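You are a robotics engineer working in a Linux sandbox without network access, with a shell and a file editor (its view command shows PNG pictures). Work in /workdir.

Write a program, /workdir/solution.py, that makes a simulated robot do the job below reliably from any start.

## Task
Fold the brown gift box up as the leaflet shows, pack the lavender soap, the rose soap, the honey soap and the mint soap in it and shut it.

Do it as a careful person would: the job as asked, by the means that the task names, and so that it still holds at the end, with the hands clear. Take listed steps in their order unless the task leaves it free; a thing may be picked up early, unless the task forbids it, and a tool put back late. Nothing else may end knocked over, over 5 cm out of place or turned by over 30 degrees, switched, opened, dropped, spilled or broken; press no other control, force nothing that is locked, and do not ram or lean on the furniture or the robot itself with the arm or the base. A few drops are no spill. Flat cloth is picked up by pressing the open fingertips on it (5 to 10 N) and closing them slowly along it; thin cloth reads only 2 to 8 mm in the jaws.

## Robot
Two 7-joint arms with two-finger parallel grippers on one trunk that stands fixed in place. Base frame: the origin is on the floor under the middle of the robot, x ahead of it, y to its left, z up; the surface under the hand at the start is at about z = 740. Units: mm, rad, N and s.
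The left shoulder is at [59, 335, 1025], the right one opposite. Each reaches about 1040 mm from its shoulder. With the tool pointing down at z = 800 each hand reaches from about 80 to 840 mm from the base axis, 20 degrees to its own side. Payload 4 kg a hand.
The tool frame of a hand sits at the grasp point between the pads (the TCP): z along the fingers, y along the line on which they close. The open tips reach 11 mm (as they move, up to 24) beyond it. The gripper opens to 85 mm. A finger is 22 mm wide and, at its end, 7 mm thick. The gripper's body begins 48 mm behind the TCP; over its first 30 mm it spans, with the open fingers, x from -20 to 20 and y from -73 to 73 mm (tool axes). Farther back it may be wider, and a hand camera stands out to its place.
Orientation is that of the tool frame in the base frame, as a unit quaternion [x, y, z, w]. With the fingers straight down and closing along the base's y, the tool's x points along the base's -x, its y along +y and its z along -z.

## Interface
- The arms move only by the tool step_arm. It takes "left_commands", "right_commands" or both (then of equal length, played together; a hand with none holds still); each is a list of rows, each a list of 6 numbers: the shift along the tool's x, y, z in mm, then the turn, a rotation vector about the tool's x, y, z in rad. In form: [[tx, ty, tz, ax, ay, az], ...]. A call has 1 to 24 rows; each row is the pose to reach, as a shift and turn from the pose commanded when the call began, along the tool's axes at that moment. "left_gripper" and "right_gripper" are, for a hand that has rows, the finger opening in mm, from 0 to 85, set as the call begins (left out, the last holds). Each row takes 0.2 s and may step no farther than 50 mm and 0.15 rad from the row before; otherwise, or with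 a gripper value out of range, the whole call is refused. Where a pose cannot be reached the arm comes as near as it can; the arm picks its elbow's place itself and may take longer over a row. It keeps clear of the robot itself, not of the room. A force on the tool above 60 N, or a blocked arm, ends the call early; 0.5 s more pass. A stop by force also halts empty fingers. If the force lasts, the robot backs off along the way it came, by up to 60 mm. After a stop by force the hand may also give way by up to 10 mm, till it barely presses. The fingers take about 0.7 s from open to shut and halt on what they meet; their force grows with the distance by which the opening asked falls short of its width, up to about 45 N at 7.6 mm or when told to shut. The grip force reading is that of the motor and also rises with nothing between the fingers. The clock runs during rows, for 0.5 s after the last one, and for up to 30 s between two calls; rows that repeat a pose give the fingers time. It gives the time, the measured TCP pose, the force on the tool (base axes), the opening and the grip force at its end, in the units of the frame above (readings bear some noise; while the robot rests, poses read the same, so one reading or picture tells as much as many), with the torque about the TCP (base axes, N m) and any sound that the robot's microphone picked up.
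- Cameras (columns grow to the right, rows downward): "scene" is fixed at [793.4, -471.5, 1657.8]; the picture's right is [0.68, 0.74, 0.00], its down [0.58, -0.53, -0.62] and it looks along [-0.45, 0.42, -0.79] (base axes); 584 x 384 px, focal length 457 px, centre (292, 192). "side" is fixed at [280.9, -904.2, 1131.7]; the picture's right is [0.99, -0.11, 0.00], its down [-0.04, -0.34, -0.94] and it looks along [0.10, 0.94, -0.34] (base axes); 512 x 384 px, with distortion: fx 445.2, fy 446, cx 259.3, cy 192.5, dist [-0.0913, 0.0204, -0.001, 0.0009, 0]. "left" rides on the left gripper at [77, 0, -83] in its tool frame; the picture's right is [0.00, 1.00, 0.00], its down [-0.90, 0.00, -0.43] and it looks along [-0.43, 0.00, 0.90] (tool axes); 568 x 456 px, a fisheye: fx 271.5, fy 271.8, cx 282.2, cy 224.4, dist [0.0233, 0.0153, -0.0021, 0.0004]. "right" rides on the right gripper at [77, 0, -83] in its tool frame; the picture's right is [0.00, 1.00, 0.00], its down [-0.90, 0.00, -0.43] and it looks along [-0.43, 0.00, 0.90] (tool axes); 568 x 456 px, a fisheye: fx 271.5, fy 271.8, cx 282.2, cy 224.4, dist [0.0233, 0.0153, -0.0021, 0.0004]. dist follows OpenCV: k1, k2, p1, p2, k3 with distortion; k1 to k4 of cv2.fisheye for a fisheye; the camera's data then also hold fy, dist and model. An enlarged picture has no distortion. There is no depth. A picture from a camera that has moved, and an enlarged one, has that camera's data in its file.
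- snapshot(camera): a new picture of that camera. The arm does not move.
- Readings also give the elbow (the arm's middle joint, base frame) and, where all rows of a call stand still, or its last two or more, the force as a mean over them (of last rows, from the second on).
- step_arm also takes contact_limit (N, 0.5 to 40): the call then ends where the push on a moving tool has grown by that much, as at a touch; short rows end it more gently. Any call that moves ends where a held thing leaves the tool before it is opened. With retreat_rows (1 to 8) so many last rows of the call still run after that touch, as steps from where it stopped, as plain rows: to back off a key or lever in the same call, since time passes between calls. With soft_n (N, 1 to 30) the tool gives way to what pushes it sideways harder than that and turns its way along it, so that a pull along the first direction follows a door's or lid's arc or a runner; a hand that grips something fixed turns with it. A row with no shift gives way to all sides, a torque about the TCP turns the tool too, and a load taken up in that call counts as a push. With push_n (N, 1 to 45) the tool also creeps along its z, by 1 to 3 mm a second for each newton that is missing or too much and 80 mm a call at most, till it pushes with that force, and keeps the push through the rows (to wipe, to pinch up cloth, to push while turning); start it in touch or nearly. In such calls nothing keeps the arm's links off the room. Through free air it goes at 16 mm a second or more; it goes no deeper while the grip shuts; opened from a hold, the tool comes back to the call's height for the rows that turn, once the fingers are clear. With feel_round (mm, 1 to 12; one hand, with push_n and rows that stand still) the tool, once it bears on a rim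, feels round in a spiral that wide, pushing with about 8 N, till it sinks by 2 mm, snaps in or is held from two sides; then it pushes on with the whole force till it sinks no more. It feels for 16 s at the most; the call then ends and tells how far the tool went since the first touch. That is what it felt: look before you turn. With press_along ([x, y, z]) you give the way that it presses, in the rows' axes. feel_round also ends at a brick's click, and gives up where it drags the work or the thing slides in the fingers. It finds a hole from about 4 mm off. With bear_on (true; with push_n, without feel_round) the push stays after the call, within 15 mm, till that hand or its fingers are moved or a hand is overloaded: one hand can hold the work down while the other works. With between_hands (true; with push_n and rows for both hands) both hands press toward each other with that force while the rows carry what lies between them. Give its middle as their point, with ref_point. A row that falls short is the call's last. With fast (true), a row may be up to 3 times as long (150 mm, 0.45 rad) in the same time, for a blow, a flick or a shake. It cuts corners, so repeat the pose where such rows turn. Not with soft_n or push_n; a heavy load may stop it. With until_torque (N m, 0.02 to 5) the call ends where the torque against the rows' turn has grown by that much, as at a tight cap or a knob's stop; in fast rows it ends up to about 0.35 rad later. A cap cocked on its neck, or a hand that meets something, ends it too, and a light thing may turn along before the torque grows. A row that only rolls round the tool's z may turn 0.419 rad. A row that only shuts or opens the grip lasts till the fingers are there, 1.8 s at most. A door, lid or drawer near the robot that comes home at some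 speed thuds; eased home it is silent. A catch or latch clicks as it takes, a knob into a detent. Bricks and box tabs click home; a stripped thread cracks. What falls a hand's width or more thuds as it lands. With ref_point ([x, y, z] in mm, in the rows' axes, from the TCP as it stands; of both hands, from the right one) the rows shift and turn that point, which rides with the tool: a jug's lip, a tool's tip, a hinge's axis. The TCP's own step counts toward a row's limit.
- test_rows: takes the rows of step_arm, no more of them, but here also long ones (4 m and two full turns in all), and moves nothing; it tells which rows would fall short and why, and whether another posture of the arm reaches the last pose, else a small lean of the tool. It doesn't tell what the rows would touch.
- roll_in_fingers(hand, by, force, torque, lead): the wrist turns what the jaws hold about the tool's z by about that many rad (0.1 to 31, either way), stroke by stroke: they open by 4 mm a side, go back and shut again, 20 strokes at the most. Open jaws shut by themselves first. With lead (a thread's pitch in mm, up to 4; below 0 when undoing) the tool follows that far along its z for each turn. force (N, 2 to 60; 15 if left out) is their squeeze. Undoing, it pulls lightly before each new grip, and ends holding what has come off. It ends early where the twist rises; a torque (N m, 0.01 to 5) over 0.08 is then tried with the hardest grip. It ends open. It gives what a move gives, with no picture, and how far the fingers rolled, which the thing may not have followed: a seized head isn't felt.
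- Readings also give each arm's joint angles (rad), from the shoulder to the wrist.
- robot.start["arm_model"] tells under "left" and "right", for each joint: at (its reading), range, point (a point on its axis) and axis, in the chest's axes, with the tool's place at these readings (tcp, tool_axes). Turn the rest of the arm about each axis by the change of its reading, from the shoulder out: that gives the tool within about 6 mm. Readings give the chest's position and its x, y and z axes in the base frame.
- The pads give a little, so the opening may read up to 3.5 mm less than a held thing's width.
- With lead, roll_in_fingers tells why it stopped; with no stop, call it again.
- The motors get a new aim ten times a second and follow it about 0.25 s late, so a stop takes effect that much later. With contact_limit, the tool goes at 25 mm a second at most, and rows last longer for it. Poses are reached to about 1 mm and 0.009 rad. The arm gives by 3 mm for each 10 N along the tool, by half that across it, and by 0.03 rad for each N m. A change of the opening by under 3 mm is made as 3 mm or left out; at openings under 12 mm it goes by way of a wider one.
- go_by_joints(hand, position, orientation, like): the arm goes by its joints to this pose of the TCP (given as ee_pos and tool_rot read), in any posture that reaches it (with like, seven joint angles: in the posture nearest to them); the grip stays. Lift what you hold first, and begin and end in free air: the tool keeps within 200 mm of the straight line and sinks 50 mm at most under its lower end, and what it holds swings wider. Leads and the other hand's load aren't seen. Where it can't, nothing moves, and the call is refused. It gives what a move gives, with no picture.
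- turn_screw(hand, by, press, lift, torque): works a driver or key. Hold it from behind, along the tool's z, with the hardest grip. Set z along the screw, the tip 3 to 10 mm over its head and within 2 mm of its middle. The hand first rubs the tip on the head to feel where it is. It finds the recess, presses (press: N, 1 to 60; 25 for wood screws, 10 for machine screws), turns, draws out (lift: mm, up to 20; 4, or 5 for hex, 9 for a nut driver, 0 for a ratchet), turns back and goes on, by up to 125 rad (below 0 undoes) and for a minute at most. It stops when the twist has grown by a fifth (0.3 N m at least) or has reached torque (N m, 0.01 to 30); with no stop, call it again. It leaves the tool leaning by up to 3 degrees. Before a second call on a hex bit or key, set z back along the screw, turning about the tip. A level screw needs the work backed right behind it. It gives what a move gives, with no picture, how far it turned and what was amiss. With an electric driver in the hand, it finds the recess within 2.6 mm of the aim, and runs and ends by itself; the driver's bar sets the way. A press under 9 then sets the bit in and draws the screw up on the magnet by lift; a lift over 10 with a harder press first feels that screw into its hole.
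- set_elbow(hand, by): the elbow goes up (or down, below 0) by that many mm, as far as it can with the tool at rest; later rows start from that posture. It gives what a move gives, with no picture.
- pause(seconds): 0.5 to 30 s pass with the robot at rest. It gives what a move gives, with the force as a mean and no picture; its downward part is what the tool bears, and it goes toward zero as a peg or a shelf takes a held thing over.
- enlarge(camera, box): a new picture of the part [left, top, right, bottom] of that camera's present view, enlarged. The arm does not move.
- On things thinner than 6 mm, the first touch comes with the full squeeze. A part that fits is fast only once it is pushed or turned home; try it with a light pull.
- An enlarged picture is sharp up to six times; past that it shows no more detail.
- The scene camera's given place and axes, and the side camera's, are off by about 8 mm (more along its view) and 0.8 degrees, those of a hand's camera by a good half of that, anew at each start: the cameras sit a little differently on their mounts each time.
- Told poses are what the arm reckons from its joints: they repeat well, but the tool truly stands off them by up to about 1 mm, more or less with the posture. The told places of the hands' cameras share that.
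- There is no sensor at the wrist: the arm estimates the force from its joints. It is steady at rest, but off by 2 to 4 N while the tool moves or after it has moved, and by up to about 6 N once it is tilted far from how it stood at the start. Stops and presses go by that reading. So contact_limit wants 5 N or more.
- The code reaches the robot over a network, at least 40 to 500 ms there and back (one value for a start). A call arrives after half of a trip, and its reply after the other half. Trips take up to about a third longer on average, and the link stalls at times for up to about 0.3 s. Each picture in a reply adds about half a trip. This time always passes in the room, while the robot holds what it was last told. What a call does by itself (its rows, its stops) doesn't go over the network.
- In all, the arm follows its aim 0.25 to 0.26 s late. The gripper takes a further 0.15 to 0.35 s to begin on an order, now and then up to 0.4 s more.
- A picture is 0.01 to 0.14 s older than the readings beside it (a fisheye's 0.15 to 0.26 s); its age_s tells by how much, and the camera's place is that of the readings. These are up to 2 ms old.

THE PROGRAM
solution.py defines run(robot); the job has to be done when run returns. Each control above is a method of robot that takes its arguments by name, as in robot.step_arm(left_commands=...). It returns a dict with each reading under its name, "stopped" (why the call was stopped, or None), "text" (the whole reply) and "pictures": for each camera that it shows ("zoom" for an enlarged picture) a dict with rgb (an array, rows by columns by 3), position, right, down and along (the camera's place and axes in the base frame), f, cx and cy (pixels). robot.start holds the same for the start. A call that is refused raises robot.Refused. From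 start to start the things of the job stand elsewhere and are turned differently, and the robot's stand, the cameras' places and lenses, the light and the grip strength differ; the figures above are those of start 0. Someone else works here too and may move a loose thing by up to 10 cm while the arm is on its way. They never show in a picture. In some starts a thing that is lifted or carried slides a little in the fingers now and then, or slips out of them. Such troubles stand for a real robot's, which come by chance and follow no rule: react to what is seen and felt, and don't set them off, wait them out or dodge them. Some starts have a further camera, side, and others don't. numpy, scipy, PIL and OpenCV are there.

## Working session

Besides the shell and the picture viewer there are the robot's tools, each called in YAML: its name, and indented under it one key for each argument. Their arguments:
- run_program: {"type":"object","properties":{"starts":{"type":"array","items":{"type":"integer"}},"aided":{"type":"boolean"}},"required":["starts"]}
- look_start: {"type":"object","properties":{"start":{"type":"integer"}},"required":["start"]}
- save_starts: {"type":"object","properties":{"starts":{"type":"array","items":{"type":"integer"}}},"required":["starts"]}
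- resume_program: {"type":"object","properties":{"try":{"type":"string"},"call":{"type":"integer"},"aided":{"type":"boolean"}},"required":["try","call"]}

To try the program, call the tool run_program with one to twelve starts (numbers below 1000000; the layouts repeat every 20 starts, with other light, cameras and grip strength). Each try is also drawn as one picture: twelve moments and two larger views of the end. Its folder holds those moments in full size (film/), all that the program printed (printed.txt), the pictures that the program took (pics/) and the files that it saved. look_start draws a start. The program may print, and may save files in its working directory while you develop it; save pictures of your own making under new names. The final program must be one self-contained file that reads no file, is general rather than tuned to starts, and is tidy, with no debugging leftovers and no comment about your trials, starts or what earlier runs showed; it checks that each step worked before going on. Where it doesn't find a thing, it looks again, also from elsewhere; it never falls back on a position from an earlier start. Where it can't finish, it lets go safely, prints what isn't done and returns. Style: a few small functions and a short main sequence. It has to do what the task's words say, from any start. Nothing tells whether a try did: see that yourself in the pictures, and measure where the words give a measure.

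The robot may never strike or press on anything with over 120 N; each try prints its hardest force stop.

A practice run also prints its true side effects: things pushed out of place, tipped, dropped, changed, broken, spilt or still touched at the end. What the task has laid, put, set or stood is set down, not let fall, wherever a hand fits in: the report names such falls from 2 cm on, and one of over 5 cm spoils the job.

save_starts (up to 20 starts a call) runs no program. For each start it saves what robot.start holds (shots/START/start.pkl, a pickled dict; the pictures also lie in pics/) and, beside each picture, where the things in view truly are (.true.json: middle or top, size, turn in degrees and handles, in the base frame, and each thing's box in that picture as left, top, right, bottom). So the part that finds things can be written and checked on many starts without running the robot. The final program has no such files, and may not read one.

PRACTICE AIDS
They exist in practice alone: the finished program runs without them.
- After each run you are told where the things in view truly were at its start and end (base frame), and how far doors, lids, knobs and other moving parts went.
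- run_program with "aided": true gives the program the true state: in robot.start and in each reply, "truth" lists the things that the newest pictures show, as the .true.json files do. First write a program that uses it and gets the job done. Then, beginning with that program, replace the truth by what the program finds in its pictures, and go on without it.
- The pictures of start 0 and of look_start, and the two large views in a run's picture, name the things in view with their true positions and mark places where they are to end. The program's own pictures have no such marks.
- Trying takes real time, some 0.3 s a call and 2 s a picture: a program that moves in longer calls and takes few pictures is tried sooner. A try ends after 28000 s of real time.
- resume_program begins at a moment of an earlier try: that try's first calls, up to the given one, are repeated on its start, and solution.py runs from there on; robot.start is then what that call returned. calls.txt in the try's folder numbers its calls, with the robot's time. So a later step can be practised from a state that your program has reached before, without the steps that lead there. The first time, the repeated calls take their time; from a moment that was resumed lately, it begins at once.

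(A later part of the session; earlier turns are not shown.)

run_program:
  starts: [28,37,27,39]
  aided: true

```text
start 28: the program ran to its end; ended at 931 s after 484 calls; force stops 0; side effects: none; picture: runs/037_start28/film.png
truly, at the start (base frame, mm): brown gift box middle [385.0, -134.0, 741.0], turned -27.0 degrees; lavender soap middle [480.0, 421.0, 749.0], turned -8.0 degrees; brown gift box inside top [386.0, -133.0, 743.0], turned -27.0 degrees; rose soap middle [416.0, 284.0, 749.0], turned -36.0 degrees; honey soap middle [659.0, -374.0, 749.0], turned 170.0 degrees; mint soap middle [360.0, -416.0, 749.0], turned -132.0 degrees; brown gift box lid flap middle [526.0, 138.0, 741.0], turned to 0.0 degrees (shut 90.0, open 0.0); brown gift box lid middle [481.0, 52.0, 741.0], turned to 0.0 degrees (shut 90.0, open 0.0); brown gift box right lid wing middle [564.0, 13.0, 741.0], turned to 0.0 degrees (shut 90.0, open 0.0); brown gift box left lid wing middle [401.0, 97.0, 741.0], turned to 0.0 degrees (shut 90.0, open 0.0); brown gift box back wall middle [434.0, -39.0, 741.0], turned to -0.0 degrees (shut 90.0, open 0.0); brown gift box right back ear middle [525.0, -86.0, 741.0], turned to 0.0 degrees (shut 90.0, open 0.0); brown gift box right front ear middle [427.0, -276.0, 741.0], turned to -0.0 degrees (shut 90.0, open 0.0); brown gift box left back ear middle [343.0, 8.0, 741.0], turned to 0.0 degrees (shut 90.0, open 0.0); brown gift box right side middle [476.0, -181.0, 741.0], turned to -0.0 degrees (shut 90.0, open 0.0); gift box leaflet middle [759.0, -112.0, 873.0], turned -89.0 degrees
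truly, at the end (base frame, mm): brown gift box middle [458.0, -55.0, 741.0], turned -1.0 degrees; lavender soap middle [428.0, -85.0, 752.0], turned 87.0 degrees; brown gift box inside top [458.0, -53.0, 743.0], turned -1.0 degrees; rose soap middle [430.0, -23.0, 752.0], turned 89.0 degrees; honey soap middle [486.0, -85.0, 752.0], turned 88.0 degrees; mint soap middle [487.0, -23.0, 752.0], turned 88.0 degrees; brown gift box wall top middle [457.0, -134.0, 793.0], turned to 87.4 degrees (shut 90.0, open 0.0); brown gift box front wall middle [457.0, -137.0, 767.0], turned to 89.4 degrees (shut 90.0, open 0.0); brown gift box inner wall middle [457.0, -130.0, 768.0], turned to 91.8 degrees (shut 90.0, open 0.0); brown gift box left front ear middle [409.0, -133.0, 767.0], turned to 89.6 degrees (shut 90.0, open 0.0); brown gift box lid flap middle [457.0, -125.0, 767.0], turned to 85.8 degrees (shut 90.0, open 0.0); brown gift box right front ear middle [504.0, -134.0, 767.0], turned to 89.6 degrees (shut 90.0, open 0.0); brown gift box lid middle [458.0, -48.0, 790.0], turned to 93.9 degrees (shut 90.0, open 0.0); brown gift box left side middle [382.0, -54.0, 767.0], turned to 89.8 degrees (shut 90.0, open 0.0); brown gift box left lid wing middle [388.0, -50.0, 771.0], turned to 96.3 degrees (shut 90.0, open 0.0); brown gift box right side middle [535.0, -57.0, 767.0], turned to 89.6 degrees (shut 90.0, open 0.0)
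truly, parts that move: brown gift box lid flap turns from 90 (shut) to 0 (open) degrees: 0 at the start, 0 to 101.4 on the way, 85.8 at the end; brown gift box lid turns from 90 (shut) to 0 (open) degrees: 0 at the start, -0.8 to 93.9 on the way, 93.9 at the end; brown gift box right lid wing turns from 90 (shut) to 0 (open) degrees: 0 at the start, 0 to 161.1 on the way, 95.4 at the end; brown gift box left lid wing turns from 90 (shut) to 0 (open) degrees: 0 at the start, 0 to 162.6 on the way, 96.3 at the end; brown gift box back wall turns from 90 (shut) to 0 (open) degrees: -0 at the start, -0 to 90.8 on the way, 87.7 at the end; brown gift box right back ear turns from 90 (shut) to 0 (open) degrees: 0 at the start, 0 to 169.4 on the way, 90.4 at the end; brown gift box right front ear turns from 90 (shut) to 0 (open) degrees: -0 at the start, -0 to 132.5 on the way, 89.6 at the end; brown gift box left back ear turns from 90 (shut) to 0 (open) degrees: 0 at the start, 0 to 172 on the way, 90.5 at the end

start 37: the program ran to its end; ended at 1057 s after 502 calls; force stops 0; side effects: none; picture: runs/037_start37/film.png
truly, at the start (base frame, mm): brown gift box middle [426.0, 122.0, 741.0], turned -149.0 degrees; lavender soap middle [615.0, 269.0, 749.0], turned 124.0 degrees; brown gift box inside top [427.0, 121.0, 743.0], turned -149.0 degrees; rose soap middle [492.0, 351.0, 749.0], turned -71.0 degrees; honey soap middle [493.0, -303.0, 749.0], turned 162.0 degrees; mint soap middle [321.0, -193.0, 749.0], turned -48.0 degrees; brown gift box left front ear middle [458.0, 267.0, 741.0], turned to -0.0 degrees (shut 90.0, open 0.0); brown gift box right lid wing middle [458.0, -107.0, 741.0], turned to 0.0 degrees (shut 90.0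, open 0.0); brown gift box left side middle [514.0, 175.0, 741.0], turned to -0.0 degrees (shut 90.0, open 0.0); brown gift box right back ear middle [394.0, -22.0, 741.0], turned to 0.0 degrees (shut 90.0, open 0.0); brown gift box lid middle [534.0, -57.0, 741.0], turned to 0.0 degrees (shut 90.0, open 0.0); brown gift box front wall middle [371.0, 214.0, 741.0], turned to -0.0 degrees (shut 90.0, open 0.0); brown gift box wall top middle [356.0, 239.0, 741.0], turned to -0.0 degrees (shut 90.0, open 0.0); brown gift box back wall middle [482.0, 30.0, 741.0], turned to -0.0 degrees (shut 90.0, open 0.0); brown gift box inner wall middle [341.0, 263.0, 741.0], turned to 0.0 degrees (shut 90.0, open 0.0); brown gift box lid flap middle [585.0, -140.0, 741.0], turned to 0.0 degrees (shut 90.0, open 0.0)
truly, at the end (base frame, mm): brown gift box middle [460.0, 57.0, 741.0], turned 179.0 degrees; lavender soap middle [434.0, 86.0, 752.0], turned -91.0 degrees; brown gift box inside top [460.0, 55.0, 743.0], turned 179.0 degrees; rose soap middle [432.0, 23.0, 752.0], turned 89.0 degrees; honey soap middle [491.0, 88.0, 752.0], turned 91.0 degrees; mint soap middle [490.0, 26.0, 752.0], turned -92.0 degrees; brown gift box wall top middle [461.0, 135.0, 793.0], turned to 87.6 degrees (shut 90.0, open 0.0); brown gift box front wall middle [461.0, 138.0, 767.0], turned to 89.4 degrees (shut 90.0, open 0.0); brown gift box right front ear middle [414.0, 136.0, 767.0], turned to 89.6 degrees (shut 90.0, open 0.0); brown gift box inner wall middle [461.0, 131.0, 768.0], turned to 91.6 degrees (shut 90.0, open 0.0); brown gift box lid flap middle [461.0, 127.0, 767.0], turned to 85.9 degrees (shut 90.0, open 0.0); brown gift box left front ear middle [509.0, 134.0, 767.0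], turned to 89.6 degrees (shut 90.0, open 0.0); brown gift box lid middle [460.0, 50.0, 790.0], turned to 93.8 degrees (shut 90.0, open 0.0); brown gift box right side middle [384.0, 58.0, 767.0], turned to 89.6 degrees (shut 90.0, open 0.0); brown gift box right lid wing middle [390.0, 53.0, 771.0], turned to 94.4 degrees (shut 90.0, open 0.0); brown gift box left lid wing middle [530.0, 51.0, 771.0], turned to 96.0 degrees (shut 90.0, open 0.0)
truly, parts that move: brown gift box left front ear turns from 90 (shut) to 0 (open) degrees: -0 at the start, -0.4 to 133.6 on the way, 89.6 at the end; brown gift box right lid wing turns from 90 (shut) to 0 (open) degrees: 0 at the start, 0 to 159.4 on the way, 94.4 at the end; brown gift box left side turns from 90 (shut) to 0 (open) degrees: -0 at the start, -0 to 134.3 on the way, 89.5 at the end; brown gift box right back ear turns from 90 (shut) to 0 (open) degrees: 0 at the start, 0 to 168.4 on the way, 90.6 at the end; brown gift box lid turns from 90 (shut) to 0 (open) degrees: 0 at the start, -1 to 93.8 on the way, 93.8 at the end; brown gift box front wall turns from 90 (shut) to 0 (open) degrees: -0 at the start, -0 to 90.6 on the way, 89.4 at the end; brown gift box wall top turns from 90 (shut) to 0 (open) degrees: -0 at the start, -0 to 97.4 on the way, 87.6 at the end; brown gift box back wall turns from 90 (shut) to 0 (open) degrees: -0 at the start, -0 to 90.8 on the way, 87.7 at the end

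start 27: the program ran to its end; ended at 995 s after 488 calls; force stops 0; side effects: none; picture: runs/037_start27/film.png
truly, at the start (base frame, mm): brown gift box middle [605.0, -7.0, 741.0], turned -170.0 degrees; lavender soap middle [536.0, 240.0, 749.0], turned 2.0 degrees; brown gift box inside top [605.0, -8.0, 743.0], turned -170.0 degrees; rose soap middle [635.0, 290.0, 749.0], turned 55.0 degrees; honey soap middle [372.0, -317.0, 749.0], turned -64.0 degrees; mint soap middle [662.0, -406.0, 749.0], turned 122.0 degrees; brown gift box inner wall middle [575.0, 155.0, 741.0], turned to 0.0 degrees (shut 90.0, open 0.0); brown gift box wall top middle [580.0, 127.0, 741.0], turned to -0.0 degrees (shut 90.0, open 0.0); brown gift box right front ear middle [485.0, 80.0, 741.0], turned to -0.0 degrees (shut 90.0, open 0.0); brown gift box front wall middle [586.0, 99.0, 741.0], turned to -0.0 degrees (shut 90.0, open 0.0); brown gift box right lid wing middle [554.0, -232.0, 741.0], turned to 0.0 degrees (shut 90.0, open 0.0); brown gift box right back ear middle [524.0, -130.0, 741.0], turned to 0.0 degrees (shut 90.0, open 0.0); brown gift box left front ear middle [686.0, 117.0, 741.0], turned to -0.0 degrees (shut 90.0, open 0.0); brown gift box lid middle [643.0, -213.0, 741.0], turned to 0.0 degrees (shut 90.0, open 0.0); brown gift box lid flap middle [661.0, -308.0, 741.0], turned to 0.0 degrees (shut 90.0, open 0.0); brown gift box right side middle [505.0, -25.0, 741.0], turned to -0.0 degrees (shut 90.0, open 0.0)
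truly, at the end (base frame, mm): brown gift box middle [467.0, 47.0, 741.0], turned 180.0 degrees; lavender soap middle [439.0, 78.0, 752.0], turned 91.0 degrees; brown gift box inside top [467.0, 45.0, 743.0], turned 180.0 degrees; rose soap middle [439.0, 15.0, 752.0], turned 90.0 degrees; honey soap middle [497.0, 76.0, 752.0], turned -90.0 degrees; mint soap middle [496.0, 13.0, 752.0], turned 90.0 degrees; brown gift box wall top middle [467.0, 125.0, 793.0], turned to 87.2 degrees (shut 90.0, open 0.0); brown gift box front wall middle [467.0, 129.0, 767.0], turned to 89.4 degrees (shut 90.0, open 0.0); brown gift box right front ear middle [420.0, 125.0, 767.0], turned to 89.6 degrees (shut 90.0, open 0.0); brown gift box inner wall middle [467.0, 122.0, 768.0], turned to 92.0 degrees (shut 90.0, open 0.0); brown gift box lid flap middle [467.0, 117.0, 767.0], turned to 85.8 degrees (shut 90.0, open 0.0); brown gift box left front ear middle [514.0, 125.0, 767.0], turned to 89.6 degrees (shut 90.0, open 0.0); brown gift box lid middle [467.0, 40.0, 790.0], turned to 93.9 degrees (shut 90.0, open 0.0); brown gift box right side middle [390.0, 47.0, 767.0], turned to 89.6 degrees (shut 90.0, open 0.0); brown gift box right lid wing middle [396.0, 43.0, 771.0], turned to 94.3 degrees (shut 90.0, open 0.0); brown gift box back wall middle [467.0, -36.0, 767.0], turned to 87.7 degrees (shut 90.0, open 0.0)
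truly, parts that move: brown gift box inner wall turns from 90 (shut) to 0 (open) degrees: 0 at the start, 0 to 109.9 on the way, 92 at the end; brown gift box wall top turns from 90 (shut) to 0 (open) degrees: -0 at the start, -0 to 97.2 on the way, 87.2 at the end; brown gift box right front ear turns from 90 (shut) to 0 (open) degrees: -0 at the start, -0 to 133.9 on the way, 89.6 at the end; brown gift box front wall turns from 90 (shut) to 0 (open) degrees: -0 at the start, -0 to 90.6 on the way, 89.4 at the end; brown gift box right lid wing turns from 90 (shut) to 0 (open) degrees: 0 at the start, 0 to 159.3 on the way, 94.3 at the end; brown gift box right back ear turns from 90 (shut) to 0 (open) degrees: 0 at the start, 0 to 168.4 on the way, 89.8 at the end; brown gift box left front ear turns from 90 (shut) to 0 (open) degrees: -0 at the start, -0 to 133.3 on the way, 89.6 at the end; brown gift box lid turns from 90 (shut) to 0 (open) degrees: 0 at the start, -1.1 to 93.9 on the way, 93.9 at the end

start 39: the program ran to its end; ended at 993 s after 457 calls; force stops 0; side effects: none; picture: runs/037_start39/film.png
truly, at the start (base frame, mm): brown gift box middle [454.0, -37.0, 741.0], turned -1.0 degrees; lavender soap middle [537.0, 391.0, 749.0], turned 107.0 degrees; brown gift box inside top [455.0, -36.0, 743.0], turned -1.0 degrees; rose soap middle [655.0, 178.0, 749.0], turned -161.0 degrees; honey soap middle [474.0, -376.0, 749.0], turned 118.0 degrees; mint soap middle [349.0, -314.0, 749.0], turned 2.0 degrees; brown gift box right lid wing middle [550.0, 173.0, 741.0], turned to 0.0 degrees (shut 90.0, open 0.0); brown gift box lid middle [459.0, 172.0, 741.0], turned to 0.0 degrees (shut 90.0, open 0.0); brown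 gift box lid flap middle [461.0, 269.0, 741.0], turned to 0.0 degrees (shut 90.0, open 0.0); brown gift box inner wall middle [451.0, -202.0, 741.0], turned to 0.0 degrees (shut 90.0, open 0.0); brown gift box wall top middle [452.0, -173.0, 741.0], turned to -0.0 degrees (shut 90.0, open 0.0); brown gift box right front ear middle [554.0, -147.0, 741.0], turned to -0.0 degrees (shut 90.0, open 0.0); brown gift box front wall middle [452.0, -145.0, 741.0], turned to -0.0 degrees (shut 90.0, open 0.0); brown gift box back wall middle [457.0, 70.0, 741.0], turned to -0.0 degrees (shut 90.0, open 0.0); brown gift box right back ear middle [559.0, 67.0, 741.0], turned to 0.0 degrees (shut 90.0, open 0.0); brown gift box left lid wing middle [367.0, 177.0, 741.0], turned to 0.0 degrees (shut 90.0, open 0.0)
truly, at the end (base frame, mm): brown gift box middle [463.0, -53.0, 741.0], turned 0.0 degrees; lavender soap middle [435.0, -81.0, 752.0], turned -89.0 degrees; brown gift box inside top [463.0, -51.0, 743.0], turned 0.0 degrees; rose soap middle [434.0, -20.0, 752.0], turned -90.0 degrees; honey soap middle [492.0, -82.0, 752.0], turned 91.0 degrees; mint soap middle [491.0, -18.0, 752.0], turned -90.0 degrees; brown gift box wall top middle [463.0, -132.0, 793.0], turned to 87.8 degrees (shut 90.0, open 0.0); brown gift box front wall middle [463.0, -135.0, 767.0], turned to 89.4 degrees (shut 90.0, open 0.0); brown gift box left front ear middle [416.0, -132.0, 767.0], turned to 89.6 degrees (shut 90.0, open 0.0); brown gift box inner wall middle [463.0, -128.0, 768.0], turned to 91.4 degrees (shut 90.0, open 0.0); brown gift box lid flap middle [463.0, -123.0, 766.0], turned to 85.3 degrees (shut 90.0, open 0.0); brown gift box right front ear middle [511.0, -131.0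, 767.0], turned to 89.6 degrees (shut 90.0, open 0.0); brown gift box lid middle [463.0, -46.0, 790.0], turned to 94.4 degrees (shut 90.0, open 0.0); brown gift box left side middle [386.0, -54.0, 767.0], turned to 89.8 degrees (shut 90.0, open 0.0); brown gift box left lid wing middle [392.0, -49.0, 770.0], turned to 95.3 degrees (shut 90.0, open 0.0); brown gift box right side middle [539.0, -52.0, 767.0], turned to 89.7 degrees (shut 90.0, open 0.0)
truly, parts that move: brown gift box right lid wing turns from 90 (shut) to 0 (open) degrees: 0 at the start, 0 to 160.3 on the way, 95 at the end; brown gift box lid turns from 90 (shut) to 0 (open) degrees: 0 at the start, -0.9 to 94.4 on the way, 94.4 at the end; brown gift box lid flap turns from 90 (shut) to 0 (open) degrees: 0 at the start, 0 to 100.6 on the way, 85.3 at the end; brown gift box inner wall turns from 90 (shut) to 0 (open) degrees: 0 at the start, 0 to 109.1 on the way, 91.4 at the end; brown gift box wall top turns from 90 (shut) to 0 (open) degrees: -0 at the start, -0 to 96.8 on the way, 87.8 at the end; brown gift box right front ear turns from 90 (shut) to 0 (open) degrees: -0 at the start, -0 to 133.4 on the way, 89.6 at the end; brown gift box front wall turns from 90 (shut) to 0 (open) degrees: -0 at the start, -0 to 90.6 on the way, 89.4 at the end; brown gift box back wall turns from 90 (shut) to 0 (open) degrees: -0 at the start, -0.1 to 90.8 on the way, 87.7 at the end
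```

```bash
cd /workdir; cp final.py dev/final_037.py; for s in 28 37 27 39; do echo == $s; cat runs/037_start$s/printed.txt; python dev/lg.py 037_start$s; done
```

```text
== 28
0 0s   | 385 -134 -27 err
16 0s survey  | 385 -134 -27 err
48 90s clear_way  | 385 -134 -27 err
78 0s fold_side Ls=79 | 388 -135 -28 err [ 1.3  1.6 -0.4]
92 0s slide  | 450 -49 0 err [ 1.6  1.8 -0.1]
123 0s fold_side Rs=78 | 449 -48 1 err [ 1.1  2.  -0.2]
203 0s fold_ear Rs=76 Ls=76 Rfe=69 Lfe=70 Rbe=100 Lbe=102 | 452 -48 0 err [ 1.1  1.8 -0.5]
    230 fold_front:690 heard: click, click
237 0s fold_front Rs=89 Ls=90 Rfe=90 Lfe=90 fw=89 top=87 in=92 | 454 -48 0 err [ 0.9  1.4 -0.2]
260 487s fold_back_wall  | 456 -50 -1 err [ 0.7  0.7 -0.7]
286 531s fold_flap flap=47 | 456 -49 -1 err [0.7 2.  0.2]
345 648s fold_wing bw=2 Rw=96 Lw=97 | 458 -48 -1 err [-0.2  2.2  0.1]
445 0s pack_soaps  | 458 -48 -1 err [-0.3  0.7 -0.1]
482 0s shut_lid Rbe=90 Lbe=90 bw=88 lid=94 flap=86 | 458 -55 -1 err [ 1.1  2.2 -0.7]
484 931s spread_hands  | 458 -55 -1 err
left [(4, np.float64(0.09), 'crease:549')]
right [(4, np.float64(0.03), 'hold:510')]
== 37
0 0s   | 426 122 31 err
15 0s survey  | 426 122 31 err
79 160s clear_way  | 426 122 31 err
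110 0s fold_side Rs=79 | 431 124 32 err [0.8 1.  0.2]
124 0s slide  | 450 46 0 err [0.5 1.4 0.1]
155 0s fold_side Ls=79 | 447 45 -1 err [0.6 1.3 0.2]
235 0s fold_ear Rs=77 Ls=76 Rfe=69 Lfe=72 Rbe=100 Lbe=101 | 450 46 0 err [ 2.1  1.4 -0.5]
    262 fold_front:690 heard: click, click
269 0s fold_front Rs=90 Ls=89 Rfe=90 Lfe=90 fw=89 top=88 in=92 | 451 48 0 err [ 1.3  1.2 -0.3]
292 597s fold_back_wall  | 453 49 0 err [1.6 1.5 0.3]
318 648s fold_flap flap=50 | 454 49 0 err [0.5 0.9 0.5]
379 781s fold_wing bw=3 Rw=95 Lw=97 | 457 47 -1 err [-0.  0.  0.]
463 0s pack_soaps  | 457 47 -1 err [2.1 1.1 0.4]
500 0s shut_lid Rbe=91 Lbe=90 bw=88 lid=94 flap=86 | 460 57 -1 err [ 2.  -1.6  0.3]
502 1057s spread_hands  | 460 57 -1 err
left [(4, np.float64(0.17), 'hold:510')]
right [(4, np.float64(0.09), 'crease:549')]
== 27
0 0s   | 605 -7 10 err
15 0s survey  | 605 -7 10 err
63 115s clear_way  | 605 -7 10 err
96 0s fold_side Rs=78 | 612 -7 11 err [-1.4 -1.6  0.6]
109 0s slide  | 459 40 0 err [-0.8 -2.1 -0.3]
139 0s fold_side Ls=78 | 459 39 -1 err [-1.5 -2.1  0.5]
219 0s fold_ear Ls=76 Rfe=70 Lfe=70 Rbe=100 Lbe=99 | 462 39 0 err [-1.3 -2.1  0.6]
    246 fold_front:690 heard: click, click
253 0s fold_front Rs=90 Ls=89 Rfe=90 Lfe=90 fw=89 top=87 in=92 | 463 39 1 err [-0.9 -1.9 -0.4]
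276 544s fold_back_wall  | 462 40 0 err [-0.4 -1.7 -0.5]
302 591s fold_flap flap=47 | 463 40 0 err [-1.6 -1.9  0.4]
364 716s fold_wing bw=3 Rw=95 Lw=96 | 465 39 0 err [-0. -0.  0.]
449 0s pack_soaps  | 465 39 0 err [ 1.1 -0.8 -0.3]
486 0s shut_lid Rbe=90 Lbe=90 bw=88 lid=94 flap=86 | 467 47 0 err [ 1.1 -3.1  0.2]
488 995s spread_hands  | 467 47 0 err
left []
right [(4, np.float64(0.11), 'crease:549')]
== 39
0 0s   | 454 -37 -1 err
15 0s survey  | 454 -37 -1 err
31 59s clear_way  | 454 -37 -1 err
65 0s fold_side Ls=79 | 464 -38 -3 err [ 1.1 -0.6  0.3]
78 0s slide  | 450 -46 0 err [ 1.2 -0.2  0.3]
108 0s fold_side Rs=78 | 450 -45 0 err [ 1.  -0.7  0.5]
188 0s fold_ear Rs=76 Rfe=70 Lfe=71 Rbe=101 Lbe=100 | 453 -47 -1 err [2.2 0.9 0.5]
    215 fold_front:690 heard: click, click
222 0s fold_front Rs=89 Ls=89 Rfe=90 Lfe=90 fw=89 top=88 in=91 | 456 -47 -1 err [ 1.8 -0.5  0.6]
245 512s fold_back_wall  | 457 -47 0 err [ 2.  -1.3  0.9]
271 563s fold_flap flap=50 | 458 -47 0 err [ 1.  -0.8  0.1]
333 702s fold_wing bw=2 Rw=96 Lw=96 | 462 -47 0 err [ 0.9 -0.2  0.1]
418 0s pack_soaps  | 462 -47 0 err [1.8 1.1 0.6]
455 0s shut_lid Rbe=90 Lbe=90 bw=88 lid=94 flap=85 | 463 -53 0 err [1.7 1.  0.8]
457 993s spread_hands  | 463 -53 0 err
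left [(4, np.float64(0.1), 'crease:549')]
right [(4, np.float64(0.17), 'touch:148')]
```

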